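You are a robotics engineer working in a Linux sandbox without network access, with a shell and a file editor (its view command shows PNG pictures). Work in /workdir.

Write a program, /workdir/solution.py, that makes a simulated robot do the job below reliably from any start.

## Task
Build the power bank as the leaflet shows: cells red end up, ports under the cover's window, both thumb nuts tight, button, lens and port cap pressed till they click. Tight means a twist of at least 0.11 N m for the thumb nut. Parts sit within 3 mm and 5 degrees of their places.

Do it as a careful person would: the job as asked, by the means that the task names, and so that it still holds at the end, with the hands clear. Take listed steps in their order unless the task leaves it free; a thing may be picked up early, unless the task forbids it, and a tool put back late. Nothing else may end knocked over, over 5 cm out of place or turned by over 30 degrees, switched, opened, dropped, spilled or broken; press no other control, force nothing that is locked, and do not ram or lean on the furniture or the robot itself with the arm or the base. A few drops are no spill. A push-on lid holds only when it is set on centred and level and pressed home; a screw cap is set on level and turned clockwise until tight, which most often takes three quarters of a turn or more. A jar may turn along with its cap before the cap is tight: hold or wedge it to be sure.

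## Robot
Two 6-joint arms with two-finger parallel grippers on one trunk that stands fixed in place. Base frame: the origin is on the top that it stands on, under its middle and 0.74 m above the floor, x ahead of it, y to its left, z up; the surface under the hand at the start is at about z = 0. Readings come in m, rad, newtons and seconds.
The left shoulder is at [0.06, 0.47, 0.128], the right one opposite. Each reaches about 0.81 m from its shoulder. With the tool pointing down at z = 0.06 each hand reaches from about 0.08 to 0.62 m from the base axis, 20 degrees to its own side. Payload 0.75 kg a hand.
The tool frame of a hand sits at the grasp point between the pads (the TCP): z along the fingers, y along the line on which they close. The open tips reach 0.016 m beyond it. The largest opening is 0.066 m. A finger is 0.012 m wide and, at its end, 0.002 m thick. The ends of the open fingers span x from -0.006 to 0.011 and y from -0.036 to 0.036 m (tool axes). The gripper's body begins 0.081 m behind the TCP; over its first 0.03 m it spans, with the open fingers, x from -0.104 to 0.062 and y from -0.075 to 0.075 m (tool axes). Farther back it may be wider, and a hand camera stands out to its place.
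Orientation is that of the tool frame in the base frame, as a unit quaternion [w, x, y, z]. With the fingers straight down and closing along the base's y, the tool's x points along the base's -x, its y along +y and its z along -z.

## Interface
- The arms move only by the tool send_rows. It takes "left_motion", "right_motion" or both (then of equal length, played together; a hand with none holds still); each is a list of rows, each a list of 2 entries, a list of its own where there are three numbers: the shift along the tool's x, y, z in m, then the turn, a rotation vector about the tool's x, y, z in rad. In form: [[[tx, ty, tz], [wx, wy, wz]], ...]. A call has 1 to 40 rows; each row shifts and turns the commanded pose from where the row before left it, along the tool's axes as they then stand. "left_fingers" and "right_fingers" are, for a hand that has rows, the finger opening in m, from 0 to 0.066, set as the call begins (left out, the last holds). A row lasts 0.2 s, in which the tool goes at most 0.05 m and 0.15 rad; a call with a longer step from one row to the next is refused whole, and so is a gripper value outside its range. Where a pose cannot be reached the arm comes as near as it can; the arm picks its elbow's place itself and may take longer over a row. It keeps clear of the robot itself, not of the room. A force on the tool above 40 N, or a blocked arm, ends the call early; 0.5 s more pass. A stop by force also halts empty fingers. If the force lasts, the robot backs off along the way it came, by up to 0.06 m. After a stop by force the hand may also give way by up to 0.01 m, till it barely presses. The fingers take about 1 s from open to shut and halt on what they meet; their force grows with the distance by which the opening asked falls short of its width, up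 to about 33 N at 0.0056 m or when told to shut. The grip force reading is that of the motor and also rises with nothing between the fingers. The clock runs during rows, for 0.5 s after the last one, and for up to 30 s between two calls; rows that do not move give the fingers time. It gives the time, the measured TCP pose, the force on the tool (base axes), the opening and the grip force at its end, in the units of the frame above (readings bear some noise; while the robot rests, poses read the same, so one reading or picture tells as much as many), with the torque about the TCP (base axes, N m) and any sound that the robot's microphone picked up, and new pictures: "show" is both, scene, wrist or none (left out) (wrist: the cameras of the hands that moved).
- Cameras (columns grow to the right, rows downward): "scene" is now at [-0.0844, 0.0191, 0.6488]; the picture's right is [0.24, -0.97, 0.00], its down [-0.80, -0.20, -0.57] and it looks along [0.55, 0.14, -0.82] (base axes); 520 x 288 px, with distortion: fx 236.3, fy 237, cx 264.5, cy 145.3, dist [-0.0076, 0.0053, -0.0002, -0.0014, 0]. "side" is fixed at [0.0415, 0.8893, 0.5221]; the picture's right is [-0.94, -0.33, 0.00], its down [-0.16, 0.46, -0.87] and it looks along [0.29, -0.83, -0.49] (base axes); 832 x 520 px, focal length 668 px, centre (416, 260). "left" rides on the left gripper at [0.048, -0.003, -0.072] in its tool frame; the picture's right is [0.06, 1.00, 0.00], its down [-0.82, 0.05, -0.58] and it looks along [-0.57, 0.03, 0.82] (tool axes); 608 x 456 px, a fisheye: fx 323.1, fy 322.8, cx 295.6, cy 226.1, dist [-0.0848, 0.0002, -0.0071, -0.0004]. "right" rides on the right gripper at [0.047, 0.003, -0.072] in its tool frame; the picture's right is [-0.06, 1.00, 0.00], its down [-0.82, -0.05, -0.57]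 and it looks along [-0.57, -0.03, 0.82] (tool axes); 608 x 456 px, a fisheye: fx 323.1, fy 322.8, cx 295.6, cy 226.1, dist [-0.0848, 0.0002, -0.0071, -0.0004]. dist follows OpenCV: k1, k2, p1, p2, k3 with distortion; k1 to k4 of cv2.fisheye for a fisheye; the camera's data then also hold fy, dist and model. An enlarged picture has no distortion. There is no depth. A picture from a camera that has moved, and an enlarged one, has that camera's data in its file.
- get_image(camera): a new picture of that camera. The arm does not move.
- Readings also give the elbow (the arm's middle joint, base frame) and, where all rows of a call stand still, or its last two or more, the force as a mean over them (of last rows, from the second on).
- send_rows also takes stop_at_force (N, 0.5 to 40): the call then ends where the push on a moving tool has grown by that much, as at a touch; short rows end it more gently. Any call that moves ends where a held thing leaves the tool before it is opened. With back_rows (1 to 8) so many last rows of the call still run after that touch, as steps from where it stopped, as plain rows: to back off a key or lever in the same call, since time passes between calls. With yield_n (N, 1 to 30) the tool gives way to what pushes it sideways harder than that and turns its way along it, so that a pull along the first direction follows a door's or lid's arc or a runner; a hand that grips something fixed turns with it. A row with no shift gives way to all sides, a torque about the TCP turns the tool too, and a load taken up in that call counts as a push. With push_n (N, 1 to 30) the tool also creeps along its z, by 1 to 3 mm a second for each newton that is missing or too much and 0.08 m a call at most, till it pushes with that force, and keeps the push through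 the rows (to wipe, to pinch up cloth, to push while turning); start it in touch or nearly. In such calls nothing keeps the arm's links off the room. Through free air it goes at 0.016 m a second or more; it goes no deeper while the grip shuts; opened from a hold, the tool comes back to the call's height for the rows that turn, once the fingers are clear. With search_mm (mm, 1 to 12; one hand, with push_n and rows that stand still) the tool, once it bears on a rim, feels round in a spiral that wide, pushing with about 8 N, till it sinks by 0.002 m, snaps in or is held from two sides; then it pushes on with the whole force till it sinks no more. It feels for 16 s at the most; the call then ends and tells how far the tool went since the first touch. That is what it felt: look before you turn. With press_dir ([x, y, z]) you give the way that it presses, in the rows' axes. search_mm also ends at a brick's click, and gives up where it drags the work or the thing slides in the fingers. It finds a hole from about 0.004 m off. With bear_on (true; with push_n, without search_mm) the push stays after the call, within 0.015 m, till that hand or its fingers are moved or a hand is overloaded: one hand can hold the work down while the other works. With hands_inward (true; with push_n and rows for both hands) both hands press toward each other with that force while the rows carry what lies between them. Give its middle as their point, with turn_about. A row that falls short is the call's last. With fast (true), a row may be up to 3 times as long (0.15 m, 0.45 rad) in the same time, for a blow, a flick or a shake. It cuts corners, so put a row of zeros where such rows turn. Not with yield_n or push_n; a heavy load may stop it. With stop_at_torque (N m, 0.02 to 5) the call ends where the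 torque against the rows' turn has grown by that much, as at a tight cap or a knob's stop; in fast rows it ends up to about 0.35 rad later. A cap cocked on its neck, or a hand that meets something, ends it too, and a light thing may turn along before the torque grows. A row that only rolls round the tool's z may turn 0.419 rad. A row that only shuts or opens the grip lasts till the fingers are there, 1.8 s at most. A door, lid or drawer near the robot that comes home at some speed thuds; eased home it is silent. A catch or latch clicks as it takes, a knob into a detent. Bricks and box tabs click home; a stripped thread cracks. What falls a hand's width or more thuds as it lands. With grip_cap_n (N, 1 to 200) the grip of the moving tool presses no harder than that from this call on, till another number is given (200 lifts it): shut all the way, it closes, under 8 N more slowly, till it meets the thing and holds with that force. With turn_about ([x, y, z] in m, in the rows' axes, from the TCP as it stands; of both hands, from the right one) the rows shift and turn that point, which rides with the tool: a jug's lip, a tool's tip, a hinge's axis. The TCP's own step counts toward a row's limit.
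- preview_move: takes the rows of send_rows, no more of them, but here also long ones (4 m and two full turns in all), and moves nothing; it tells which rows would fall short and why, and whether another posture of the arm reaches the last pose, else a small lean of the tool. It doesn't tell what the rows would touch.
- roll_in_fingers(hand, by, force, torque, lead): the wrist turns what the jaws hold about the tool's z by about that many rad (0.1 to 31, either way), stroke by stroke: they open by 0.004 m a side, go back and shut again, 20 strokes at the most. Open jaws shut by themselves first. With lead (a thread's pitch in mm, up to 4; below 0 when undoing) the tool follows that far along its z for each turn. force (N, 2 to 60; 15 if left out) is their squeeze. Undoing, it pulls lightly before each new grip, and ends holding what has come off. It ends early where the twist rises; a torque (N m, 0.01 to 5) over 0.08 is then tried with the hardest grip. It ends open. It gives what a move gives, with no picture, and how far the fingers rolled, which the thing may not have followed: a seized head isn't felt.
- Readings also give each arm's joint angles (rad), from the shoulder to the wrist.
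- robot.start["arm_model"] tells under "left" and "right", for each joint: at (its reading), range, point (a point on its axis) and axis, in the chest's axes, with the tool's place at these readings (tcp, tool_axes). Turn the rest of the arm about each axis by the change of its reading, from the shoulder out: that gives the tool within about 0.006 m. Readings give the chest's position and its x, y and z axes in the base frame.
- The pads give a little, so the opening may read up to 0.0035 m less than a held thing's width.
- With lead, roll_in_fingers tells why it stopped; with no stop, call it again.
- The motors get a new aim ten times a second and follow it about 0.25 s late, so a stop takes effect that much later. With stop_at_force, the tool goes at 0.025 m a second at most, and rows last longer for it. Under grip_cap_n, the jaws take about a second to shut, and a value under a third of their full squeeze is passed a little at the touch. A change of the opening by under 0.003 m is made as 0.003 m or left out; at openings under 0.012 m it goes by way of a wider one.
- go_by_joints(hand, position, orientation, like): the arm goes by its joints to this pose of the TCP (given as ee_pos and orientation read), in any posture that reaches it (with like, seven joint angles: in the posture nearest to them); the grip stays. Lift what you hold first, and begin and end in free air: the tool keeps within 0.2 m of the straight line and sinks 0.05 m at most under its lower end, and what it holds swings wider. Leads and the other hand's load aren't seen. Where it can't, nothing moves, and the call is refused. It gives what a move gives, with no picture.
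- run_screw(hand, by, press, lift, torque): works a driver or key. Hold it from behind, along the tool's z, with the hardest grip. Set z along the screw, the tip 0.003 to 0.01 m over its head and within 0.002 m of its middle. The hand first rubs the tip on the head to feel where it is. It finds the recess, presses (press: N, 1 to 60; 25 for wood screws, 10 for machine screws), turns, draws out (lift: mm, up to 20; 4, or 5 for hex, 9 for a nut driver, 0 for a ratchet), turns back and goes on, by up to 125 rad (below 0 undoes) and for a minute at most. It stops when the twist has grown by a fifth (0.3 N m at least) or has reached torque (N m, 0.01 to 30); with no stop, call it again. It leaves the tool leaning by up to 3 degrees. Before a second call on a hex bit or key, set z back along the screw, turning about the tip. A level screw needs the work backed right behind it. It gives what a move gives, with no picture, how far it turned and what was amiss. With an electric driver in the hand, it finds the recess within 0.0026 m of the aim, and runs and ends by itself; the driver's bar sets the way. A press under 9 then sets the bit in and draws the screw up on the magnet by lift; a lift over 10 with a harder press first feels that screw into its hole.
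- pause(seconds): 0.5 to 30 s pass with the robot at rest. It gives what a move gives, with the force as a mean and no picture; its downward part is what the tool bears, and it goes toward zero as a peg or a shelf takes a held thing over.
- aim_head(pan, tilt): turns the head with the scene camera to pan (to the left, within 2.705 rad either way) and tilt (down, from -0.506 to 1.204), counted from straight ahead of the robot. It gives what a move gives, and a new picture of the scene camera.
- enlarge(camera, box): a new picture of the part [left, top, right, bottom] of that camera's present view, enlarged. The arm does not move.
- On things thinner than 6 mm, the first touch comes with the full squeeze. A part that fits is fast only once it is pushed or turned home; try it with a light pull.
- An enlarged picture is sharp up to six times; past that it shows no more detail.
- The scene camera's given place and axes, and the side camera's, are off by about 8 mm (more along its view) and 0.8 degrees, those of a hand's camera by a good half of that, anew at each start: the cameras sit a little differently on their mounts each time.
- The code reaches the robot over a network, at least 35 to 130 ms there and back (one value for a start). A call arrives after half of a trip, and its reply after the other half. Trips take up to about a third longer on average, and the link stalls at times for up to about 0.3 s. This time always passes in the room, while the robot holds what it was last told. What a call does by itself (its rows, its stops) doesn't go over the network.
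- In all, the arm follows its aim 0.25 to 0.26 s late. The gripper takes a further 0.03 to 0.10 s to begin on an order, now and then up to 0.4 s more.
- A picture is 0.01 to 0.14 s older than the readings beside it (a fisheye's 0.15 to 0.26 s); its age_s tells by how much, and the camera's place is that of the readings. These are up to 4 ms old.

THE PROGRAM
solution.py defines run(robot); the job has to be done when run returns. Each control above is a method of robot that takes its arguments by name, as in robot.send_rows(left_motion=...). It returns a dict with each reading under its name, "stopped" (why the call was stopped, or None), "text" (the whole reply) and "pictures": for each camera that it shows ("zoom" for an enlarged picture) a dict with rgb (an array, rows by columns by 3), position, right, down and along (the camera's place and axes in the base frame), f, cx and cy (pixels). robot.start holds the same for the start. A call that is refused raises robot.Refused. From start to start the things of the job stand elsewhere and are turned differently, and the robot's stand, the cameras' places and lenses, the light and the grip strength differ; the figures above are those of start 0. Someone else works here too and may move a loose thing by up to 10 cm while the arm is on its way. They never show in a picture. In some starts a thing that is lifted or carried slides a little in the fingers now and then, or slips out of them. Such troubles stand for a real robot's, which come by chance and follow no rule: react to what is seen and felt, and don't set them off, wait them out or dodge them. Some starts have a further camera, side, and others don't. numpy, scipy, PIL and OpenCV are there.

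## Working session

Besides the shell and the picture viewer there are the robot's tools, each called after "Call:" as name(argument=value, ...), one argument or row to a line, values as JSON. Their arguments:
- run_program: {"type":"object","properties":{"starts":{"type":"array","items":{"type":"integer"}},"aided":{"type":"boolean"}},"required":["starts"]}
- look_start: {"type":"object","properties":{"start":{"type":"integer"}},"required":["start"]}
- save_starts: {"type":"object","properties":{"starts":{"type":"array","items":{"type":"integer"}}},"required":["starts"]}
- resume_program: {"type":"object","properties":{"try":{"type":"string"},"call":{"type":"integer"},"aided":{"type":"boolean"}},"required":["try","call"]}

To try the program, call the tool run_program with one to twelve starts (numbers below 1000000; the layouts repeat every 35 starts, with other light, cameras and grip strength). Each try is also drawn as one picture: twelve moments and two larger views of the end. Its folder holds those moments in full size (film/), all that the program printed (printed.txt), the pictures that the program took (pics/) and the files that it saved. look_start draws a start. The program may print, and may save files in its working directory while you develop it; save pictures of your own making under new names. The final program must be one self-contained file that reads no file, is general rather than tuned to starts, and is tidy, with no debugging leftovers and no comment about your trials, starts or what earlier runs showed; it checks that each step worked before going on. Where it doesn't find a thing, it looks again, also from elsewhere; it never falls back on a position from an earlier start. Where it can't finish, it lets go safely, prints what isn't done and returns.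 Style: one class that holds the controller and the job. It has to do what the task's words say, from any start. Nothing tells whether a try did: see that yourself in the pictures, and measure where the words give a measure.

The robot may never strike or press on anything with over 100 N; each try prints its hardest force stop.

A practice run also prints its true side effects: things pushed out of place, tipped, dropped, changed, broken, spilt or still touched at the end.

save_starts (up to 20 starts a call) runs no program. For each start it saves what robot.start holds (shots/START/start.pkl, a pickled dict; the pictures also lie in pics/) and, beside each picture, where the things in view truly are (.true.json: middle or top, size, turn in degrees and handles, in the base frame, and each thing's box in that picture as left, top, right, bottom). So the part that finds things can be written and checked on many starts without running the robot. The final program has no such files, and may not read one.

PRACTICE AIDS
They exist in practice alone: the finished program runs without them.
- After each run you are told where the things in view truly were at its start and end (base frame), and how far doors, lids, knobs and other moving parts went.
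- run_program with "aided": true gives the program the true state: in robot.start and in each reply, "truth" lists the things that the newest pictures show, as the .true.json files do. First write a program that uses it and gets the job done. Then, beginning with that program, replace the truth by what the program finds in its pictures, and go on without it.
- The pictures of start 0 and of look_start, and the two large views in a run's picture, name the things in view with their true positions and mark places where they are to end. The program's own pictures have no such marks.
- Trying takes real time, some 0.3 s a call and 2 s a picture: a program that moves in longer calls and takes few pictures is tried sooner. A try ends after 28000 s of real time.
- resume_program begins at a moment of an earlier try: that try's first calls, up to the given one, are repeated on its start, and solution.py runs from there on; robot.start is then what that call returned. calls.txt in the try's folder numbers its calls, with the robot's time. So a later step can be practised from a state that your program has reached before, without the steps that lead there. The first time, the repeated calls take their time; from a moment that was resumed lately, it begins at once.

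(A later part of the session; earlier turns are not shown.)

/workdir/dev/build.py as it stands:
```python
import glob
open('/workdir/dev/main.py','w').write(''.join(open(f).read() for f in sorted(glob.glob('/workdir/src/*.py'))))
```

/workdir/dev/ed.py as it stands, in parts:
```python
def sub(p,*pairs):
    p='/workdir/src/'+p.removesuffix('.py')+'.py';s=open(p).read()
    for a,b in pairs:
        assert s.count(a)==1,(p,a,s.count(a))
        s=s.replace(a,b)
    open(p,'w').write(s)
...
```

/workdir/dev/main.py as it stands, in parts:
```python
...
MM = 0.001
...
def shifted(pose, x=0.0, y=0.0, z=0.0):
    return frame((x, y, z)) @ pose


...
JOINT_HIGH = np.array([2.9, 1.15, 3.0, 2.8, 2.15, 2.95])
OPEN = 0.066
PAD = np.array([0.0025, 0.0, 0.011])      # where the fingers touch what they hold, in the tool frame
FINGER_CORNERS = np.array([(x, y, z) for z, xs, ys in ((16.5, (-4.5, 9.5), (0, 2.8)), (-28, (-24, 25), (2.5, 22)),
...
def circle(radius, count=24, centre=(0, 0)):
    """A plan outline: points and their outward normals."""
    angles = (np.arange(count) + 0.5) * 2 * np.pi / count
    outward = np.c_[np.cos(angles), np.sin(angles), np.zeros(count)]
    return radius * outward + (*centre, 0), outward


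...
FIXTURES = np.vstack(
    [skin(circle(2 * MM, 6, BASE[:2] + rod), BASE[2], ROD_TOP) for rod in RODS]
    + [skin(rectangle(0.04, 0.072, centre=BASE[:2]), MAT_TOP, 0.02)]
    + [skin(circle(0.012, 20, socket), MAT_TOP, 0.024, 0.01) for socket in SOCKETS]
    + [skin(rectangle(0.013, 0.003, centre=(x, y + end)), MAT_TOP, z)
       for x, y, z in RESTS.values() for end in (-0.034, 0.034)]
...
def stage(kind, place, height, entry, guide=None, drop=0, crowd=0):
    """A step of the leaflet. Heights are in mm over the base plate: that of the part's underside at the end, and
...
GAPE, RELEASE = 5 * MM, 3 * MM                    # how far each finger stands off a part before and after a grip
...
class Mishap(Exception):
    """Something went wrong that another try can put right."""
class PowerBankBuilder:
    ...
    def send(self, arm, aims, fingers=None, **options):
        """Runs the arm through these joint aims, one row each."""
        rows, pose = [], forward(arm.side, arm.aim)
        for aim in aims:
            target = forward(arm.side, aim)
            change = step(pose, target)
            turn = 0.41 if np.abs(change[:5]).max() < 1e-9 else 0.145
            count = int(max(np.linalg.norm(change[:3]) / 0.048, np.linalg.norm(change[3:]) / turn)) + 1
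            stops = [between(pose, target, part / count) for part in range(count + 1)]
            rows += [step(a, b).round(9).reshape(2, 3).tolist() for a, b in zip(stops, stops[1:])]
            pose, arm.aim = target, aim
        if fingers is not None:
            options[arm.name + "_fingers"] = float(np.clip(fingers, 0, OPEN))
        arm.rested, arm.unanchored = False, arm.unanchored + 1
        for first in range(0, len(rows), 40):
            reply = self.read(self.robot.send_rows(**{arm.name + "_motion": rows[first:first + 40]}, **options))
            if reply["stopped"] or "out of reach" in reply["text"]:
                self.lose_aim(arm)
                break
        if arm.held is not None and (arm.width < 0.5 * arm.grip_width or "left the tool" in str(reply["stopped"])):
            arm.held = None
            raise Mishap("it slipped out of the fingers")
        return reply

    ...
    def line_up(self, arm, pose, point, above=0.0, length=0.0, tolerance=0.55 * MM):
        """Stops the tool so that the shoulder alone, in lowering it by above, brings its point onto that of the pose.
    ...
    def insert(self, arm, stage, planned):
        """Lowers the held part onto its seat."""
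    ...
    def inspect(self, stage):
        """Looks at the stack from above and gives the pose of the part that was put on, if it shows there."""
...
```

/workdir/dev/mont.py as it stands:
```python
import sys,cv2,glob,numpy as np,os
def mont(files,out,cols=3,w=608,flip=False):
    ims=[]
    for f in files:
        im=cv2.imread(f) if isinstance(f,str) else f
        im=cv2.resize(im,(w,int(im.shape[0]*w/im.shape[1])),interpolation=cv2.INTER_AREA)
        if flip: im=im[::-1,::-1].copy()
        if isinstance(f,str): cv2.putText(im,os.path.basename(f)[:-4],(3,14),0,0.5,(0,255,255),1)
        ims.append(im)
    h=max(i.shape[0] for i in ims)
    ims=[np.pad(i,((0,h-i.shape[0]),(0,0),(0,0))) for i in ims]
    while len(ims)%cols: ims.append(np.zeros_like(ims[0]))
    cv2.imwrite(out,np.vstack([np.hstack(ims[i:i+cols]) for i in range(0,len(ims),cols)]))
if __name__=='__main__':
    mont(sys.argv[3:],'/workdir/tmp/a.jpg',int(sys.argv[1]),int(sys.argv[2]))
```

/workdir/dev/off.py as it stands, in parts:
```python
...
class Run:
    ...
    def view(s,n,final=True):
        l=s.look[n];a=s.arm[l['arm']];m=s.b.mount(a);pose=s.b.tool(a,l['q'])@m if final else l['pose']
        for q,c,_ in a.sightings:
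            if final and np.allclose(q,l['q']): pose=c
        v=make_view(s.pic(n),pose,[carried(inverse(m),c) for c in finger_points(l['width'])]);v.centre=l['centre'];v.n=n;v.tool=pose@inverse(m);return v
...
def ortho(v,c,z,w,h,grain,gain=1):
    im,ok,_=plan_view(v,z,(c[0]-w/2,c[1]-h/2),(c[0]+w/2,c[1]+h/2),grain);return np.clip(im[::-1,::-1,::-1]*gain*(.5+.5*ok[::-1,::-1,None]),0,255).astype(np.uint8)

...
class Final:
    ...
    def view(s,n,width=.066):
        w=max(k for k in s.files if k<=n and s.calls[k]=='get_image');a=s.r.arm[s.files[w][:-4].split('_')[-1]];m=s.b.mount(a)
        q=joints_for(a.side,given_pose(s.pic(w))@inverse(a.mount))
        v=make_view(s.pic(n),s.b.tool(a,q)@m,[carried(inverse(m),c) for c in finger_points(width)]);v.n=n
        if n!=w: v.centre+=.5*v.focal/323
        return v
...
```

```bash
cd /workdir; cat src/f_hand.py
```

```text
    # ---- fine moves

    def line_up(self, arm, pose, point, above=0.0, length=0.0, tolerance=0.55 * MM):
        """Stops the tool so that the shoulder alone, in lowering it by above, brings its point onto that of the pose.

        The heavy joints stick and slip, so the wrist takes out what they miss. Length is how far
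        from the point a turn about the vertical matters. Tells whether the tool got near.
        """
        goal = self.joints(arm, pose)
        slope = slopes(lambda q: self.tool(arm, q) @ frame(point), goal)[1]
        slope *= np.array([1, 1, 1, 0.02, 0.02, length + 0.005])[:, None]
        lift = np.eye(6)[1] * above / slope[2, 1]
        self.follow(arm, [(arm.q + goal + lift) / 2] + [goal + lift] * 2)
        change = np.zeros(6)
        for attempt in range(8):
            self.nudge(arm, change, shake=True)
            off = arm.q - goal
            off[1] -= slope[2] @ off / slope[2, 1]
            miss = np.linalg.norm((slope @ off)[[0, 1, 5]])
            height = slope[2] @ (arm.q - goal) - above
            self.note("line", attempt, 1000 * (slope @ off)[[0, 1, 5]], round(1000 * height, 1))
            if miss < tolerance * (1 + 0.1 * attempt) and abs(height) < max(MM, min(0.4 * above, 4 * MM)):
                return True
            change, fine = np.zeros(6), [1, 3, 4, 5][:3 + (length > 0)]
            change[fine] = np.linalg.lstsq(slope[:, fine], slope @ (goal + lift - arm.q), rcond=None)[0]
            tilt = np.linalg.norm(slope[3:5] @ (goal + lift - arm.q - change)) / 0.02
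            change[1] *= abs(height) > max(0.7 * MM, min(0.3 * above, 3 * MM))
            if tilt > 0.018 + 0.004 * attempt:
                change = goal + lift - arm.q
        return miss < 2.5 * MM

    def nudge(self, arm, change, rows=2, shake=False):
        """Turns some joints a little and lets the others rest. One that creeps shows that the aim is off."""
        heavy, wrist = np.array([0, 1, 1, 0, 0, 0], bool), SHAKE[0] > 0
        turned = (np.abs(change) > 0.0007) | wrist
        start, before = arm.q, self.lag(arm, arm.q)
        arm.way = np.where(turned, np.sign(change), arm.way * ~heavy) * ~wrist
        aim = self.lag(arm, start) + np.where(heavy, start, arm.aim - before)
        offsets = SHAKE if shake else np.zeros((rows + 1, 6))
        progress = np.minimum(np.arange(1, len(offsets) + 1) / rows, 1)
        self.send(arm, aim + np.outer(progress, change * turned) + offsets)
        self.note("   nudge", 1000 * change, 1000 * (arm.q - start))
        crept = (arm.q - start) * (heavy & ~turned & shake)
        arm.aim = arm.aim + 1.5 * crept * (np.abs(crept) > 0.002)

    def lower(self, arm, depth):
        """Lowers the tool by the shoulder alone."""
        slope = slopes(lambda q: self.tool(arm, q), arm.q)[1]
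        self.nudge(arm, -np.eye(6)[1] * depth / slope[2, 1], 2 + int(depth / (4 * MM)))

    def stir(self, arm, radius):
        """Circles the tool by the wrist, out to a radius and back, while the shoulder keeps its push."""
        angles = np.linspace(0, 4 * np.pi, 17)
        spiral = radius * np.minimum(1.5 * np.sin(angles / 4), 1)[:, None] * np.c_[np.cos(angles), np.sin(angles)]
        self.send(arm, arm.aim + spiral[1:] @ np.eye(6)[3:5])

    def lift(self, arm, height, pace=0.008):
        self.move(arm, self.within_reach(arm, shifted(self.tool(arm), z=height)), pace=pace, free=False)

    def fingers(self, arm, opening, **options):
        return self.send(arm, [arm.aim], opening, **options)

    # ---- taking and leaving

    def pick(self, plan):
        """Measures the part once more, takes it and lifts it."""
        arm, part, kind, width = plan.arm, plan.part, plan.part.kind, plan.grip.width
        arm.plan, part.sure = plan, False
        by_wall = kind is CASE and tilt_of(plan.start) > 45 * DEG
        back = plan.start[:3, 2] if by_wall else UP
        self.travel(arm, shifted(plan.start @ plan.grip.pose, *0.03 * back), fingers=width + 2 * GAPE)
        wide, spread = self.look(arm), (0.004, 0.004, 0.0003, 0.004, 0.004, 0.08)
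        rough = fit([wide], kind.edges, plan.start, spread, 3 * MM)
        view = self.close_look(arm, wide, carried(rough.pose, kind.skin))
        found = fit([view], kind.edges, rough.pose, spread, 1 * MM)
        self.note("measure", kind.name, 1000 * gap(plan.start, found.pose), round(rough.share, 2), round(found.share, 2))
        self.fits.append((self.robot.n, kind.name, found.pose, view.pose))
        if found.share < 0.45:
            raise Mishap("it is no longer where it was seen")
        plan.start = part.pose = found.pose
        pose = part.pose @ plan.grip.pose
        if not self.line_up(arm, shifted(pose, *0.022 * by_wall * back), PAD, 0.018 * (not by_wall), tolerance=1 * MM):
            arm.barred.append(pose)
            raise Mishap("the hand does not get over it")
        if by_wall:
            self.move(arm, pose, pace=0.005)
        else:
            self.lower(arm, self.tool(arm)[2, 3] - pose[2, 3])
        self.note("at grip", 1000 * step(pose, self.tool(arm)))
        self.fingers(arm, 0, grip_cap_n=CASE_SQUEEZE if kind is CASE and not by_wall else 200)
        self.note("shut", arm.width, 1000 * step(pose, self.tool(arm)))
        if not width - 4 * MM < arm.width < width + 2 * MM:
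            raise Mishap("the fingers did not close on it")
        off = carried(inverse(self.tool(arm)) @ pose, PAD) - PAD
        arm.held, arm.grip_width = shifted(inverse(plan.grip.pose), off[0], 0, off[2]), arm.width
        self.lift(arm, 0.025)

    def measure_held(self, arm, wide):
        """Measures how the part lies in the fingers, in which it may have slid or swung."""
        kind, tool = arm.plan.part.kind, self.tool(arm)
        pose, spread = tool @ arm.held, (0.001, 0.001, 0.001, 0.02, 0.02, 0.02)
        points = carried(pose, kind.skin)
        view = self.close_look(arm, wide, np.vstack([points, points - 0.008 * UP]))
        start, best = pose, fit([wide, view], kind.edges, pose, spread, 1.5 * MM)
        swings = [tool @ frame(PAD, (0, way * angle * DEG, 0)) @ frame(-PAD) @ arm.held
                  for angle in SWINGS for way in (1, -1)]
        for guess in [shifted(pose, *slide) for slide in SLIDES] + swings:
            other = fit([wide, view], kind.edges, guess, spread, 2 * MM)
            if other.share > best.share + 0.06 and other.lead > best.lead:
                start, best = other.pose, other
        found = fit([view], kind.edges, start, spread, 1.5 * MM)
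        self.note("held", kind.name, 1000 * gap(pose, found.pose), round(found.share, 2), "from plan", 1000 * step(inverse(arm.plan.grip.pose), inverse(tool) @ found.pose))
        self.fits.append((self.robot.n, kind.name, found.pose, view.pose))
        if found.share > 0.45:
            arm.held = inverse(tool) @ found.pose
        return found.share > 0.45

    def safe_height(self, arm):
        """The tool's height at which the held part passes over the rods."""
        lowest = carried(self.tool(arm) @ arm.held, arm.plan.part.kind.skin)[:, 2].min()
        return max(ROD_TOP + 0.025 + self.tool(arm)[2, 3] - lowest, 0.17 + 0.05 * (self.tool(arm)[2, 2] > -0.9))

    def set_down(self, arm, place):
        """Leaves the held part at a place on the table."""
        self.travel(arm, shifted(place @ inverse(arm.held), z=0.025), self.safe_height(arm))
        self.measure_held(arm, self.look(arm))
        pose = place @ inverse(arm.held)
        if not self.line_up(arm, pose, arm.held[:3, 3], 0.016, tolerance=1.2 * MM):
            arm.barred.append(pose)
            raise Mishap("the hand does not get to a free place")
        self.lower(arm, self.tool(arm)[2, 3] - pose[2, 3] + 0.5 * MM)
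        self.note("set", 1000 * gap(place, self.tool(arm) @ arm.held), arm.force)
        self.release(arm)

    def release(self, arm):
        """Opens the fingers a little and lifts them off the part."""
        part = arm.plan.part
        part.pose, arm.held = settled(part.kind, self.tool(arm) @ arm.held), None
        self.fingers(arm, arm.plan.grip.width + 2 * RELEASE)
        self.lift(arm, 0.03, 0.012)
        arm.plan = None

    # ---- fitting

    def measure_stack(self, view, guide):
        """Takes the stack's pose from a guide, if that shows well; the stack has some play."""
        def model(eye):
            edges = guide(eye)
            for stage in STAGES[:len(self.fitted)]:
                if stage.kind in SNAPPING:
                    beside = np.linalg.norm(edges[:, :2] - stage.seat[:2, 3], axis=1) > stage.kind.half[0]
                    edges = np.vstack([edges[beside], placed(stage.seat, stage.kind.edges(eye - stage.seat[:3, 3]))])
            return edges

        for part in self.fitted:
            if part.kind is NUT:
                conceal([view], carried(part.pose, NUT.skin * 1.1))
        found = fit([view], model, self.base, (0.001, 0.001, 0.0001, 1e-4, 1e-4, 0.012), 2.5 * MM)
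        self.note("stack", 1000 * step(frame(BASE), found.pose), round(found.share, 2), found.count)
        self.fits.append((self.robot.n, ([s.guide for s in STAGES] + [guide]).index(guide), found.pose, view.pose))
        return found.pose if found.share > 0.65 and found.count > 15 else self.base

    def measure_guide(self, arm, guide, wide):
        """The same, from a close look past the held part."""
        edges = placed(self.base, guide(carried(inverse(self.base), wide.pose[:3, 3])))
        view = self.close_look(arm, wide, edges[:, :3])
        conceal([view], carried(self.tool(arm) @ arm.held, arm.plan.part.kind.skin * 1.05))
        return self.measure_stack(view, guide)

    def off_seat(self, arm, seat):
        """How far the held part is to the side of a seat, and how far above it."""
        off = gap(seat, self.tool(arm) @ arm.held)
        return np.hypot(*off[:2]), off[2]

    def overlook(self, arm, stage, seat):
        """The tool's pose over a seat from which the camera sees the guide beside the held part."""
        pose = shifted(seat, z=stage.entry + max(0.02, stage.crowd + 0.012)) @ inverse(arm.held)
        return shifted(pose, *(-pose[:2, 0] * stage.kind.half[0] * (stage.kind.round and stage.kind is not CELL)))

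    def aim_at(self, arm, stage, seat, aside):
        """Measures the held part and its guide, lines them up, and gives the seat's measured pose."""
        kind, wide = stage.kind, self.look(arm)
        if not self.measure_held(arm, wide):
            raise Mishap("it has shifted in the fingers")
        if stage.guide:
            seat = self.measure_guide(arm, stage.guide, wide) @ inverse(self.base) @ seat
        mouth, point = shifted(seat, *aside, stage.entry) @ inverse(arm.held), arm.held[:3, 3]
        if stage.crowd:
            self.line_up(arm, shifted(mouth, z=stage.crowd), point, 0.006, tolerance=1 * MM)
        self.line_up(arm, mouth, point, 0.005, kind.half[1] * (not kind.round))
        return seat

    def insert(self, arm, stage, planned):
        """Lowers the held part onto its seat."""
        clicks = self.clicks
        self.travel(arm, self.overlook(arm, stage, planned), self.safe_height(arm))
        for aside in SEEK:
            seat = self.aim_at(arm, stage, planned, aside)
            mouth, end = shifted(seat, z=stage.entry), shifted(seat, z=stage.drop)
            self.lower(arm, self.off_seat(arm, mouth)[1] + 0.007)
            self.note("in", 1000 * gap(mouth, self.tool(arm) @ arm.held), arm.force)
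            for radius in STIRS * (stage.kind is not CELL):      # a cell would swing in the fingers
                if self.off_seat(arm, mouth)[1] > -3.5 * MM and self.clicks == clicks:
                    self.stir(arm, radius)
                    self.note("stir", 1000 * gap(mouth, self.tool(arm) @ arm.held), arm.force)
            side, height = self.off_seat(arm, mouth)
            if self.clicks > clicks and stage.kind in SNAPPING:
                return
            if side < 3 * MM and height < -stage.bite:
                if self.off_seat(arm, end)[1] > 2.5 * MM:
                    self.move(arm, end @ inverse(arm.held), pace=0.006, free=False)
                self.note("down", 1000 * gap(end, self.tool(arm) @ arm.held), arm.force, arm.width)
                side, height = self.off_seat(arm, end)
                if side < 4 * MM and height < 3 * MM:
                    return
            self.note("JAM")
            self.lift(arm, 0.01 + stage.crowd - self.off_seat(arm, mouth)[1])
            self.move(arm, self.overlook(arm, stage, planned))
        raise Mishap("it does not go in")

    def roll(self, arm, angle, pace=0.14, **options):
        """Turns the last joint alone to an angle (a lower one is clockwise), and gives the twist that it then bears."""
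        count = int(abs(angle - arm.aim[5]) / pace) + 1
        reply = self.send(arm, np.linspace(arm.aim, np.r_[arm.aim[:5], angle], count + 1)[1:], **options)
        self.note("roll %.2f" % arm.q[5], 1000 * self.tool(arm)[:3, 3], arm.force, reply[arm.name + "_ft_torque"], arm.width)
        return reply[arm.name + "_ft_torque"][2], reply["stopped"]

    def screw(self, arm, seat):
        """Runs a nut down stroke by stroke, nips it up in small steps, and tells whether its twist showed it tight."""
        pose, idle, tight = shifted(seat, z=1 * MM) @ SCREWING.pose, [0.04], False
        pose = self.tool(arm, np.r_[self.joints(arm, pose)[:5], STROKE[0]])
        self.travel(arm, shifted(pose, z=0.03), height=0.16, fingers=NUT.width + 2 * RELEASE)
        self.line_up(arm, pose, PAD * UP, 0.018)
        self.lower(arm, self.tool(arm)[2, 3] - pose[2, 3])
        for _ in range(12):
            if np.linalg.norm(gap(pose, self.tool(arm))[:3]) > 1.5 * MM:
                self.line_up(arm, pose, PAD * UP, tolerance=0.9 * MM)
            self.nudge(arm, np.zeros(6))
            self.fingers(arm, 0, grip_cap_n=200)
            if abs(arm.width - NUT.width) > 3 * MM:
                break
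            twist, stopped = self.roll(arm, STROKE[1], stop_at_torque=0.08)
            if stopped:
                twists = [self.roll(arm, arm.aim[5] - 0.06)[0] for _ in range(3)]
                while len(twists) < 8 and np.mean(twists[-3:]) < np.median(idle) + 1.5 * TIGHT:
                    twists.append(self.roll(arm, arm.aim[5] - 0.06)[0])
                tight = np.mean(twists[-3:]) > np.median(idle) + TIGHT
                break
            idle.append(twist)
            self.fingers(arm, NUT.width + 2 * RELEASE)
            self.roll(arm, STROKE[0], pace=0.4)
        self.fingers(arm, NUT.width + 2 * RELEASE)
        self.lift(arm, 0.03, 0.012)
        return tight

    def press(self, arm, kind, place, pushes):
        """Presses on a part with the shut fingers, ever harder till it clicks."""
        tip, clicks = np.array([PAD[0], 0, 0.0165]), self.clicks
        pose = place @ grip(0.0, kind.height, 0, pad=tip).pose
        self.travel(arm, shifted(pose, z=0.025), height=0.16, fingers=0, grip_cap_n=200)
        self.line_up(arm, pose, tip, 0.008)
        self.lower(arm, self.tool(arm)[2, 3] - pose[2, 3] + 2 * MM)
        touching = arm.aim
        self.note("touch", 1000 * gap(pose, self.tool(arm)), arm.force)
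        yielding = -slopes(lambda q: self.tool(arm, q) @ frame(-HAND * UP), arm.q)[1][2] / STIFFNESS
        for force in pushes:
            if self.clicks == clicks and not arm.adrift:
                self.send(arm, np.linspace(arm.aim, touching + force * yielding, 3)[1:])
                self.note("push", force, 1000 * gap(pose, self.tool(arm)), arm.force)
        if not arm.adrift:
            self.send(arm, np.linspace(arm.aim, touching, 4)[1:])
        self.lift(arm, 0.03, 0.012)

    def inspect(self, stage):
        """Looks at the stack from above and gives the pose of the part that was put on, if it shows there."""
        arm, kind, spread = self.left, stage.kind, (0.001, 0.001, 0.002, 0.02, 0.02, 0.02)
        for place, yaw, lean in OVERVIEWS:
            self.travel(arm, tool_pose(BASE + place, yaw * DEG, lean * DEG), height=0.16, fingers=OPEN)
            bounds = carried(self.base, skin(rectangle(0.03, 0.06), 0.04, 0.11, 0.05))
            view, seat = self.close_look(arm, self.look(arm), bounds), self.base @ stage.seat
            fits = [fit([view], kind.edges, shifted(seat, z=height), spread, 2.5 * MM) for height in (0, 0.005, 0.01)]
            found = max(fits, key=lambda guess: guess.share)
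            self.fits.append((self.robot.n, kind.name, found.pose, view.pose))
            covered = any(part.kind is COVER for part in self.fitted) or kind is COVER
            view.any_step = 0.0 if covered else 0.5
            self.base = self.measure_stack(view, cover_guide if covered else rod_edges)
            self.note("inspect", kind.name, 1000 * gap(self.base @ stage.seat, found.pose), round(found.share, 2))
            if found.share > 0.5:
                return found.pose
        return None

    def secure(self, part, stage, clicks):
        """Tightens or presses a part that is put on, where it needs that, and tells whether it is then in its place."""
        arm, kind, tight = self.left, part.kind, False
        for attempt in range(4):
            pose = self.inspect(stage)
            seat = self.base @ stage.seat
            part.pose = seat if pose is None else pose
            off, upright = gap(seat, part.pose), shifted(seat, *gap(seat, part.pose)[:3])
            if np.hypot(*off[:2]) > 2.5 * MM or tilt_of(part.pose) > 4.5 * DEG:
                return False
            if kind is NUT and not tight:
                tight = attempt < 3 and self.screw(arm, shifted(seat, *off[:2]))
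            elif kind in SNAPPING and self.clicks == clicks:
                if attempt < 3:
                    self.press(arm, kind, upright, PUSHES[attempt])
            else:
                return off[2] < 3 * MM
        raise Unfinished(f"the {kind.name} does not " + ("get tight" if kind is NUT else "click"))

    # ---- the job

    def carry_out(self, plan):
        """Makes one planned move and tells whether it fitted the part."""
        arm, part, stage = plan.arm, plan.part, plan.stage
        self.note("PLAN", arm.name, part.kind.name, "fit" if stage else "shift", round(plan.rating * 1000, 1), "alpha %.0f" % (180 - tilt_of(plan.grip.pose) / DEG), 1000 * plan.start[:3, 3], 1000 * plan.end[:3, 3], "tilts %.0f %.0f" % (180 - tilt_of(plan.start @ plan.grip.pose) / DEG, 180 - tilt_of(plan.end @ plan.grip.pose) / DEG))
        level = tilt_of(part.pose) < LEVEL
        self.pick(plan)
        if stage is None:
            self.set_down(arm, plan.end)
            if not level:
                self.parts = [other for other in self.parts if other is not part]
                self.parts += filter(None, [self.examine(part.kind, part.pose)])
            return False
        clicks = self.clicks
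        self.insert(arm, stage, shifted(plan.end, z=-stage.drop))
        self.release(arm)
        if not self.secure(part, stage, clicks):
            self.note("JAM: not in place")
            return False
        self.parts = [other for other in self.parts if other is not part]
        self.fitted.append(part)
        return True

    def let_go(self):
        """Puts back what a hand still holds, and lifts the hand clear."""
        for arm in self.arms:
            for _ in range(2):
                if arm.held is not None:
                    with suppress(Mishap):
                        self.set_down(arm, self.refuge(arm))
            if arm.plan:
                arm.held = None
                self.fingers(arm, arm.plan.grip.width + 2 * GAPE)
                self.lift(arm, 0.03)
                arm.plan = None

    def complete(self, stage):
        """Does one step of the leaflet. After a mishap it looks for the parts again, then also from other sides."""
        mishaps = []
        for _ in range(12):
            try:
                if not any(part.kind is stage.kind for part in self.parts):
                    raise Mishap("it is not to be seen")
                if self.carry_out(self.plan(stage)):
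                    return
            except Mishap as mishap:
                self.note("MISHAP", mishap)
                print(f"{stage.kind.name}: {mishap}")
                mishaps.append(mishap)
                self.let_go()
                if len(mishaps) == 5:
                    break
                self.survey(SWEEPS[:len(mishaps)])
        raise Unfinished(f"{stage.kind.name}: {mishaps[-1] if mishaps else 'the hand cannot take it'}")

    def prepare(self):
        """Finds the mat, calibrates the arms on it and finds the parts."""
        for pan, tilt in ((0.25, 0.96), (0.5, 0.9), (0.0, 0.9)):
            self.read(self.robot.aim_head(pan=pan, tilt=tilt))
            if self.find_mat():
                break
            for arm in self.arms:
                self.park(arm)
        else:
            raise Unfinished("the kit's mat is not to be seen")
        for arm in self.arms[::-1]:
            self.calibrate(arm)
        self.survey(SWEEPS[:1])
        if any(self.missing(stage.kind) for stage in STAGES):
            self.survey(SWEEPS)

    def build(self):
        """Does the whole job, or as much of it as it can, and takes the hands clear."""
        try:
            self.prepare()
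            for stage in STAGES:
                self.complete(stage)
            print("The power bank is built.")
        except (Unfinished, Mishap, self.robot.Refused) as trouble:
            print(f"Stopped: {trouble}. Not fitted:", ", ".join(stage.kind.name for stage in STAGES[len(self.fitted):]))
            self.let_go()
        for arm in self.arms:
            self.park(arm)


def run(robot):
    PowerBankBuilder(robot).build()
```

```bash
cd /workdir; cat dev/off.py; echo ------; cat dev/t82.py; echo ------; cat dev/drop.py; echo ------; cat dev/harness.py; echo -----; cat dev/wrap.py; echo ----; cat dev/ed.py
```

```text
import sys,glob,json,pickle,os,time;sys.path.insert(0,'/workdir/dev')
from main import *
from harness import Un,KINDS
from mont import mont
np.set_printoptions(precision=2,suppress=True,linewidth=200)
class Run:
    def __init__(s,d):
        s.d=d=d if '/' in d else sorted(glob.glob('/workdir/runs/'+d))[-1];s.__dict__.update(Un(open(d+'/dev.pkl','rb')).load());s.b=PowerBankBuilder.__new__(PowerBankBuilder);s.arm={a.name:a for a in s.arms};s.look={l['n']:l for l in s.looks}
        fs=sorted(glob.glob(d+'/pics/*.png'),key=lambda f:int(os.path.basename(f).split('_')[0]));ns=[c[0] for c in s.calls if c[1] in('get_image','enlarge','aim_head')];s.files=dict(zip(ns[::-1],fs[::-1]))
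        s.start=int(d.split('start')[-1].split('_')[0])
    def pic(s,n):
        f=s.files[n];p=json.load(open(f[:-4]+'.json'));p['rgb']=cv2.imread(f)[...,::-1].copy();return p
    def view(s,n,final=True):
        l=s.look[n];a=s.arm[l['arm']];m=s.b.mount(a);pose=s.b.tool(a,l['q'])@m if final else l['pose']
        for q,c,_ in a.sightings:
            if final and np.allclose(q,l['q']): pose=c
        v=make_view(s.pic(n),pose,[carried(inverse(m),c) for c in finger_points(l['width'])]);v.centre=l['centre'];v.n=n;v.tool=pose@inverse(m);return v
    def truth(s):
        th=json.load(open(f'/workdir/shots/{s.start%35}/pics/000_scene.true.json'))['things']
        o=[x for x in th if x['name']=='contact plate'][0]['centre'][1]-.01
        for x in th: x['centre'][1]-=o
        return th
def draw(v,model=None,pose=None,scale=1,im=None,col=(255,0,255),mask=False):
    if im is None: im=cv2.resize(v.rgb[...,::-1],None,fx=scale,fy=scale,interpolation=cv2.INTER_CUBIC)
    if mask:
        for c in cv2.findContours(v.clear,cv2.RETR_LIST,cv2.CHAIN_APPROX_NONE)[0]: cv2.polylines(im,[(c*scale).astype(np.int32)],True,(0,255,255),1)
    if model is not None:
        e,p,n=edges_in(v,model,np.eye(4) if pose is None else pose)
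        for q in p: cv2.circle(im,tuple(np.round(((q+.5)*scale-.5)*8).astype(int)),8,col,-1,cv2.LINE_AA,3)
    return im
def plan_view(v,z,lo,hi,g):
    p=grid(lo,hi,g,z);return (*mosaic(v if isinstance(v,list) else [v],p),p)
def ortho(v,c,z,w,h,grain,gain=1):
    im,ok,_=plan_view(v,z,(c[0]-w/2,c[1]-h/2),(c[0]+w/2,c[1]+h/2),grain);return np.clip(im[::-1,::-1,::-1]*gain*(.5+.5*ok[::-1,::-1,None]),0,255).astype(np.uint8)

def recal(r,ns=None):
    for a in r.arms:
        ls=[l for l in r.looks if l['arm']==a.name and l['box'] is None];vs=[r.view(l['n']) for l in ls];a.sightings=[]
        for l,v in zip(ls,vs):
            a.q=l['q'];r.b.look=lambda arm:v;r.b.sight_mat(a,np.eye(18)*1e-9)
        r.b.solve_calibration(a);r.b.solve_calibration(a)
        print(a.name,len(a.sightings),np.array([gap(r.b.tool(a,q)@r.b.mount(a),cam) for q,cam,w in a.sightings]).std(0)*1000);a.sightings=[]

class Final:
    """A final-file run's pictures, with the calibration of a dev run on the same start."""
    def __init__(s,d,dev):
        s.r=Run(dev);s.b=s.r.b;s.d=d='/workdir/runs/'+d
        s.calls={int(l.split()[0]):l.split()[-1] for l in open(d+'/calls.txt')}
        ns=[n for n,c in s.calls.items() if c in('get_image','enlarge','aim_head')]
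        fs=sorted(glob.glob(d+'/pics/*.png'),key=lambda f:int(os.path.basename(f).split('_')[0]));s.files=dict(zip(ns[::-1],fs[::-1]))
    def pic(s,n):
        f=s.files[n];p=json.load(open(f[:-4]+'.json'));p['rgb']=cv2.imread(f)[...,::-1].copy();return p
    def view(s,n,width=.066):
        w=max(k for k in s.files if k<=n and s.calls[k]=='get_image');a=s.r.arm[s.files[w][:-4].split('_')[-1]];m=s.b.mount(a)
        q=joints_for(a.side,given_pose(s.pic(w))@inverse(a.mount))
        v=make_view(s.pic(n),s.b.tool(a,q)@m,[carried(inverse(m),c) for c in finger_points(width)]);v.n=n
        if n!=w: v.centre+=.5*v.focal/323
        return v
    def wides(s,a,b): return [s.view(n) for n in sorted(s.files) if a<=n<=b and s.calls[n]=='get_image' and s.calls.get(n+1)!='enlarge']
------
from off import *
# leaflet outline
def model(lean,w=.21,h=.3):
    def m(eye):
        ys=np.linspace(-w+.01,w-.01,40);up=np.array([np.sin(lean),0,np.cos(lean)]);hs=np.linspace(.01,h,25)[:,None]*up
        return np.vstack([edge_rows(np.c_[0*ys,ys,0*ys],(0,1,0),up,REDDER)]+[edge_rows(hs+(0,s*w,0),up,(0,-s,0),REDDER) for s in(1,-1)])
    return m
ims=[]
for d in sorted(glob.glob('/workdir/runs/053_*'))[:4]:
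    r=Run(d);ls=[l['n'] for l in r.looks if l['box'] is None][18:30];vs=[r.view(n) for n in ls]
    m=model(28*DEG,h=.12);ps=scan(vs[4],lambda e:m(e)[:40],[frame((.525,.15,0),(0,0,a*DEG)) for a in(-3,-1.5,0,1.5,3)],.03,1)
    f=fit(vs,lambda e:m(e)[5:35],ps[0],(.005,1e-4,.005,1e-4,1e-4,.03),4*MM);print(1000*f.pose[:3,3],turn_of(f.pose)/DEG,f.share)
    best=max((fit(vs,lambda e:m(e),shifted(f.pose,y=y),(.001,.01,.001,1e-4,.2,.003),8*MM) for y in np.arange(-.05,.05,.01)),key=lambda g:g.share);print('  ',1000*best.pose[:3,3],turn_of(best.pose)/DEG,best.share)
    ims+=[draw(vs[k],m,best.pose) for k in(1,7)]
mont(ims,'/workdir/tmp/a.jpg',4,400)
------
import sys; sys.path.insert(0,'/workdir/dev')
from harness import *
import random,zlib
def job(b):
    b.prepare();b.checkpoint('0')
    rnd=random.Random(zlib.crc32(b.robot.start['pictures']['scene']['rgb'].tobytes()))
    kinds=[CAGE,PLATE,BOARD,COVER,CAP,NUT,SPACER,BUTTON,LENS];rnd.shuffle(kinds)
    for kind in kinds[:7]:
        stage=next(s for s in STAGES if s.kind is kind);dropped=False;mishaps=0;result='gave up'
        for _ in range(8):
            try:
                if not any(p.kind is kind for p in b.parts): raise Mishap('it is not to be seen')
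                plan=b.plan(stage)
                if not dropped:
                    b.pick(plan);arm=plan.arm;dropped=True
                    T=shifted(b.tool(arm),rnd.uniform(-.01,.01),rnd.uniform(-.01,.01),rnd.uniform(.035,.06))@frame(turn=(rnd.uniform(-.1,.1),rnd.uniform(-.1,.1),rnd.uniform(-.1,.1)))
                    b.move(arm,b.within_reach(arm,T));arm.held=None;b.note('DROP',kind.name)
                    b.let_go();b.parts=[p for p in b.parts if p.kind is not kind or p is plan.part];b.survey(SWEEPS[:1]);b.checkpoint('d'+kind.name[:4])
                    dp=[p for p in b.parts if p.kind is kind]
                    print(kind.name,'from',(1000*middle_of(kind,plan.start)).round(),'to',[((1000*middle_of(kind,p.pose)).round().tolist(),round(tilt_of(p.pose)/DEG)) for p in dp],end=' ')
                    if b.missing(kind): b.parts=[p for p in b.parts if p.kind is not kind]
                    elif len(dp)>1:
                        near=min(dp,key=lambda p:np.linalg.norm(p.pose[:3,3]-plan.start[:3,3]))
                elif plan.stage is None: b.carry_out(plan)
                else:
                    b.note('PLAN fit',kind.name,round(plan.rating*1000,1));b.pick(plan);arm=plan.arm
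                    ok=b.measure_held(arm,b.look(arm));off=step(inverse(plan.grip.pose),arm.held)
                    result='OK' if ok else 'bad hold';result+=' %s'%(1000*off).round()
                    b.set_down(arm,plan.start);plan.part.sure=True;break
            except Mishap as m:
                b.note('mishap',m);print('[%d %s]'%(b.robot.n,m),end=' ');mishaps+=1;b.let_go()
                if mishaps==2: break
                b.survey(SWEEPS[:mishaps+1])
        print(result,b.robot.n);b.dump()
def run(robot): go(robot,job)
------
import os;os.environ["OMP_NUM_THREADS"]=os.environ["OPENBLAS_NUM_THREADS"]="1"
import pickle,time,sys,traceback,os
import main
from main import *
del run
np.set_printoptions(precision=2,suppress=True,linewidth=200)
KINDS={k.name:k for k in vars(main).values() if isinstance(k,SimpleNamespace) and hasattr(k,'edges')}
class Pk(pickle.Pickler):
    def persistent_id(s,o): return None if not isinstance(o,SimpleNamespace) else o.name if hasattr(o,'edges') else [x is o for x in STAGES].index(True) if hasattr(o,'entry') else None
class Un(pickle.Unpickler):
    def persistent_load(s,n): return KINDS[n] if n in KINDS else STAGES[n]
LOG=sys.stdout if os.getcwd() in('/workdir','/workdir/dev') else open('log.txt','w')
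class Proxy:
    def __init__(s,robot,n=0): s._r=robot;s.n=n;s.start=robot.start;s.Refused=robot.Refused;s.log=[];s.last=robot.start;s.clock=robot.start.get('clock',0)
    def __getattr__(s,name):
        f=getattr(s._r,name)
        def call(**k):
            s.n+=1
            try: r=f(**k)
            except s._r.Refused as e: print('REFUSED',s.n,name,e);raise
            s.log.append((s.n,name,k,{a:b for a,b in r.items() if a!='pictures'}))
            if 'clock' in r: s.last=r;s.clock=r['clock']
            if r['stopped']: print('  [%d] stopped: %s'%(s.n,r['stopped'][:150]),file=LOG)
            odd={a:b for a,b in r.items() if 'sound' in a or 'heard' in a}
            if odd or name in('roll_in_fingers',) or 'push_n' in k: print(s.n,'TEXT',odd,' | '.join(l for l in r['text'].split('\n') if not l.startswith(('left_','right_','chest','head pan'))),file=LOG)
            return r
        return call
class Dev(PowerBankBuilder):
    def __init__(s,robot,state=None):
        s.looks=[];s.moves=[];s.fits=[]
        if state is None: super().__init__(Proxy(robot))
        else:
            n,d=state;s.clicks=0;s.__dict__.update(d);[a.__dict__.setdefault("barred",[]) for a in s.arms];s.robot=Proxy(robot,n)
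    def read(s,reply):
        for a in s.arms: a.force=np.array(reply[a.name+'_ft_force'])
        return super().read(reply)
    def look(s,arm,box=None):
        v=super().look(arm,box);v.n=s.robot.n
        s.looks.append(dict(n=s.robot.n,arm=arm.name,q=arm.q.copy(),width=arm.width,box=box,pose=v.pose,centre=v.centre));return v
    def send(s,arm,aims,*a,**k):
        q0=arm.q.copy();r=super().send(arm,aims,*a,**k)
        s.moves.append(dict(n=s.robot.n,arm=arm.name,q0=q0,q=arm.q.copy(),aims=np.array(aims),way=arm.way.copy(),trim=arm.trim.copy(),force=arm.force,stopped=r['stopped']));return r
    def note(s,*w):
        print(s.robot.n,*w,file=LOG,flush=True)
        if w[0] in('MISHAP','JAM'): print(s.robot.n,'stage',len(s.fitted),*w)
    def complete(s,stage):
        super().complete(stage);s.checkpoint(str(len(s.fitted)));s.dump()
    def checkpoint(s,name):
        d={k:v for k,v in s.__dict__.items() if k not in('robot','looks','moves','fits')}
        Pk(open(f'ck_{name}.pkl','wb')).dump((s.robot.n,d));print(f'== {name}: call {s.robot.n} clock {s.robot.clock:.0f} cpu {time.process_time():.0f}',file=LOG,flush=True)
    def dump(s):
        Pk(open('dev.pkl','wb')).dump(dict(looks=s.looks,moves=s.moves,fits=s.fits,arms=s.arms,calls=s.robot.log,parts=getattr(s,'parts',[])))
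def go(robot,job,state=None):
    b=Dev(robot,Un(open(state,'rb')).load() if state else None);t=time.process_time()
    try: job(b)
    except Exception: print(traceback.format_exc()[-900:])
    finally: b.dump();print('fitted %d cpu %.1f clock %.0f calls %d'%(len(b.fitted),time.process_time()-t,b.robot.clock,b.robot.n))
def peek(b,arm,target,size,yaw,lean,dist,ang=15,tip=0):
    T=tool_pose((0,0,0),yaw*DEG,lean*DEG,tip*DEG);local=np.array([.048-dist*np.sin(ang*DEG),0,-.072+dist*np.cos(ang*DEG)])
    T[:3,3]=np.array(target)-T[:3,:3]@local;T=b.within_reach(arm,T)
    if np.linalg.norm(T[:2,3]-b.tool(arm)[:2,3])>.1 or abs(b.joints(arm,T)-arm.q)[5]>.5: b.travel(arm,T,height=.17)
    else: b.move(arm,T)
    w=b.look(arm);pts=np.array(target)+np.array([(x,y,z) for x in(-1,1) for y in(-1,1) for z in(-1,1)])*size
    return w,b.close_look(arm,w,pts)

def P(kind,x,y,z,yaw=0): return SimpleNamespace(kind=kind,sure=True,pose=frame((x,y,z),(0,0,yaw*DEG)))
-----
import sys; sys.path.insert(0,'/workdir/dev')
from harness import *
def job(b): b.build()
def run(robot): go(robot,job)
----
def sub(p,*pairs):
    p='/workdir/src/'+p.removesuffix('.py')+'.py';s=open(p).read()
    for a,b in pairs:
        assert s.count(a)==1,(p,a,s.count(a))
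        s=s.replace(a,b)
    open(p,'w').write(s)
def cut(p,a,b,new):
    p='/workdir/src/'+p.removesuffix('.py')+'.py';s=open(p).read();i=s.index(a);j=s.index(b,i+1) if b else len(s);open(p,'w').write(s[:i]+new+s[j:])
```

```bash
cd /workdir; ls runs | tail -40; cat dev/t20.py
```

```text
053_start104
053_start105
053_start106
053_start77
053_start78
053_start79
053_start80
053_start81
054_start118
054_start120
054_start121
054_start122
054_start82
054_start84
054_start88
054_start89
054_start90
054_start91
054_start92
054_start93
055_start123457
055_start271828
055_start31415
055_start500001
055_start7024
055_start7025
055_start7026
055_start7027
055_start7028
055_start7029
055_start876543
055_start999999
056_start123457
056_start7024
056_start7025
056_start7028
056_start7029
057_start7028
058_start7024
059_start7024
from off import *
# planner on true layouts
r=Run('023_start0');b=r.b;b.arms=r.arms;b.left,b.right=b.arms;b.base=frame(BASE);b.note=lambda *w:None
N={'cell cage':CAGE,'cell':CELL,'contact plate':PLATE,'spacer':SPACER,'charger board':BOARD,'orange case':CASE,'top cover':COVER,'thumb nut':NUT}
for s,FL in [(int(x.rstrip("f")),180*x.endswith("f")) for x in sys.argv[1:]]:
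    th=json.load(open(f'/workdir/shots/{s}/pics/000_scene.true.json'))['things'];o=[x for x in th if x['name']=='contact plate'][0]['centre'][1]-.01
    for a in b.arms: a.foot=frame((0,-o,0));a.calibration=np.zeros(18);a.barred=[]
    b.parts=[];b.fitted=[]
    for t in th:
        k=N[t['name']];c=np.array(t['centre'])-(0,o,0);tilt=t.get('tilt',0) or 0;tilt=0 if tilt<10 else tilt
        yaw=t["yaw"]+90 if not k.round else t["yaw"]+FL if tilt and k is CELL else (90 if c[0]<.21 and c[1]<0 and c[1]>-.135 else 0)
        z=.02 if k in(PLATE,BOARD,COVER) else floor_under(c)
        b.parts.append(SimpleNamespace(kind=k,sure=True,pose=shifted(resting(k,yaw,tilt),*c[:2],z)))
    out=[];t0=time.time()
    for st in STAGES[:16]:
        for i in range(7):
            try: p=b.plan(st)
            except Mishap: out.append('!!!'+st.kind.name);p=None;break
            if p.stage is None or p.rating<.001: out.append('%s:%s%s %.1f a%.0f t%.0f/%.0f'%(p.arm.name[0],p.part.kind.name[:6],'' if p.stage else '>(%.0f,%.0f)'%tuple(1000*p.end[:2,3]),1000*p.rating,180-tilt_of(p.grip.pose)/DEG,180-tilt_of(p.start@p.grip.pose)/DEG,180-tilt_of(p.end@p.grip.pose)/DEG))
            if p.stage: p.part.pose=shifted(p.end,z=-st.drop);b.parts=[q for q in b.parts if q is not p.part];b.fitted.append(p.part);break
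            p.part.pose=p.end if tilt_of(p.end)>.5 or tilt_of(p.end)<.01 else shifted(resting(p.part.kind,0),*middle_of(p.part.kind,p.end)[:2],floor_under(p.end[:3,3]))
        if p is None: break
    print(s,'o%.2f %.0fs'%(o,time.time()-t0),' | '.join(out),flush=True)
```

```bash
cd /workdir; cat > /tmp/e1.py <<'EOF'
import sys;sys.path.insert(0,'/workdir/dev')
from ed import *
sub('f_hand',
("""            pose = self.inspect(stage)
            seat = self.base @ stage.seat
            part.pose = seat if pose is None else pose
""","""            part.pose = self.inspect(stage)
            seat = self.base @ stage.seat
"""),
("""gives the pose of the part that was put on, if it shows there.\"\"\"""","""gives the pose of the part that was put on.\"\"\""""),
("""                return found.pose
        return None
""","""                return found.pose
        raise Mishap("it is not on its seat")
"""),
("""        if not self.line_up(arm, shifted(pose, *0.022 * by_wall * back), PAD, 0.018 * (not by_wall), tolerance=1 * MM):
""","""        near, tolerance = shifted(pose, *0.022 * by_wall * back), 0.55 * MM if width + 2 * GAPE > OPEN else 1 * MM
        if not self.line_up(arm, near, PAD, 0.018 * (not by_wall), tolerance=tolerance):
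"""))
sub('c_ctl',
("""            options[arm.name + "_fingers"] = float(np.clip(fingers, 0, OPEN))
""","""            options[arm.name + "_fingers"] = float(fingers) if fingers < OPEN - LEAST_CHANGE else OPEN
"""))
sub('a_geom',
("""OPEN = 0.066
""","""OPEN, LEAST_CHANGE = 0.066, 0.003         # of the fingers' opening
"""))
EOF
python3 /tmp/e1.py; python3 dev/build.py; cat > dev/t83.py <<'EOF'
from off import *
ims=[]
for d in sorted(glob.glob('/workdir/runs/053_*'))[:3]:
    r=Run(d);ls=[l['n'] for l in r.looks if l['box'] is None][18:30];vs=[r.view(n) for n in ls]
    im=ortho(vs,(.42,-.17),.004,.3,.2,.0005,1.2)
    for p in FIXTURES:
        if p[1]<-.13: cv2.circle(im,(int((-.07-p[1])/.0005),int((.57-p[0])/.0005)),1,(255,0,255),-1)
    ims.append(im)
mont(ims,'/workdir/tmp/a.jpg',3,400)
EOF
cd dev; python3 t83.py
```

```text
(no output)
```

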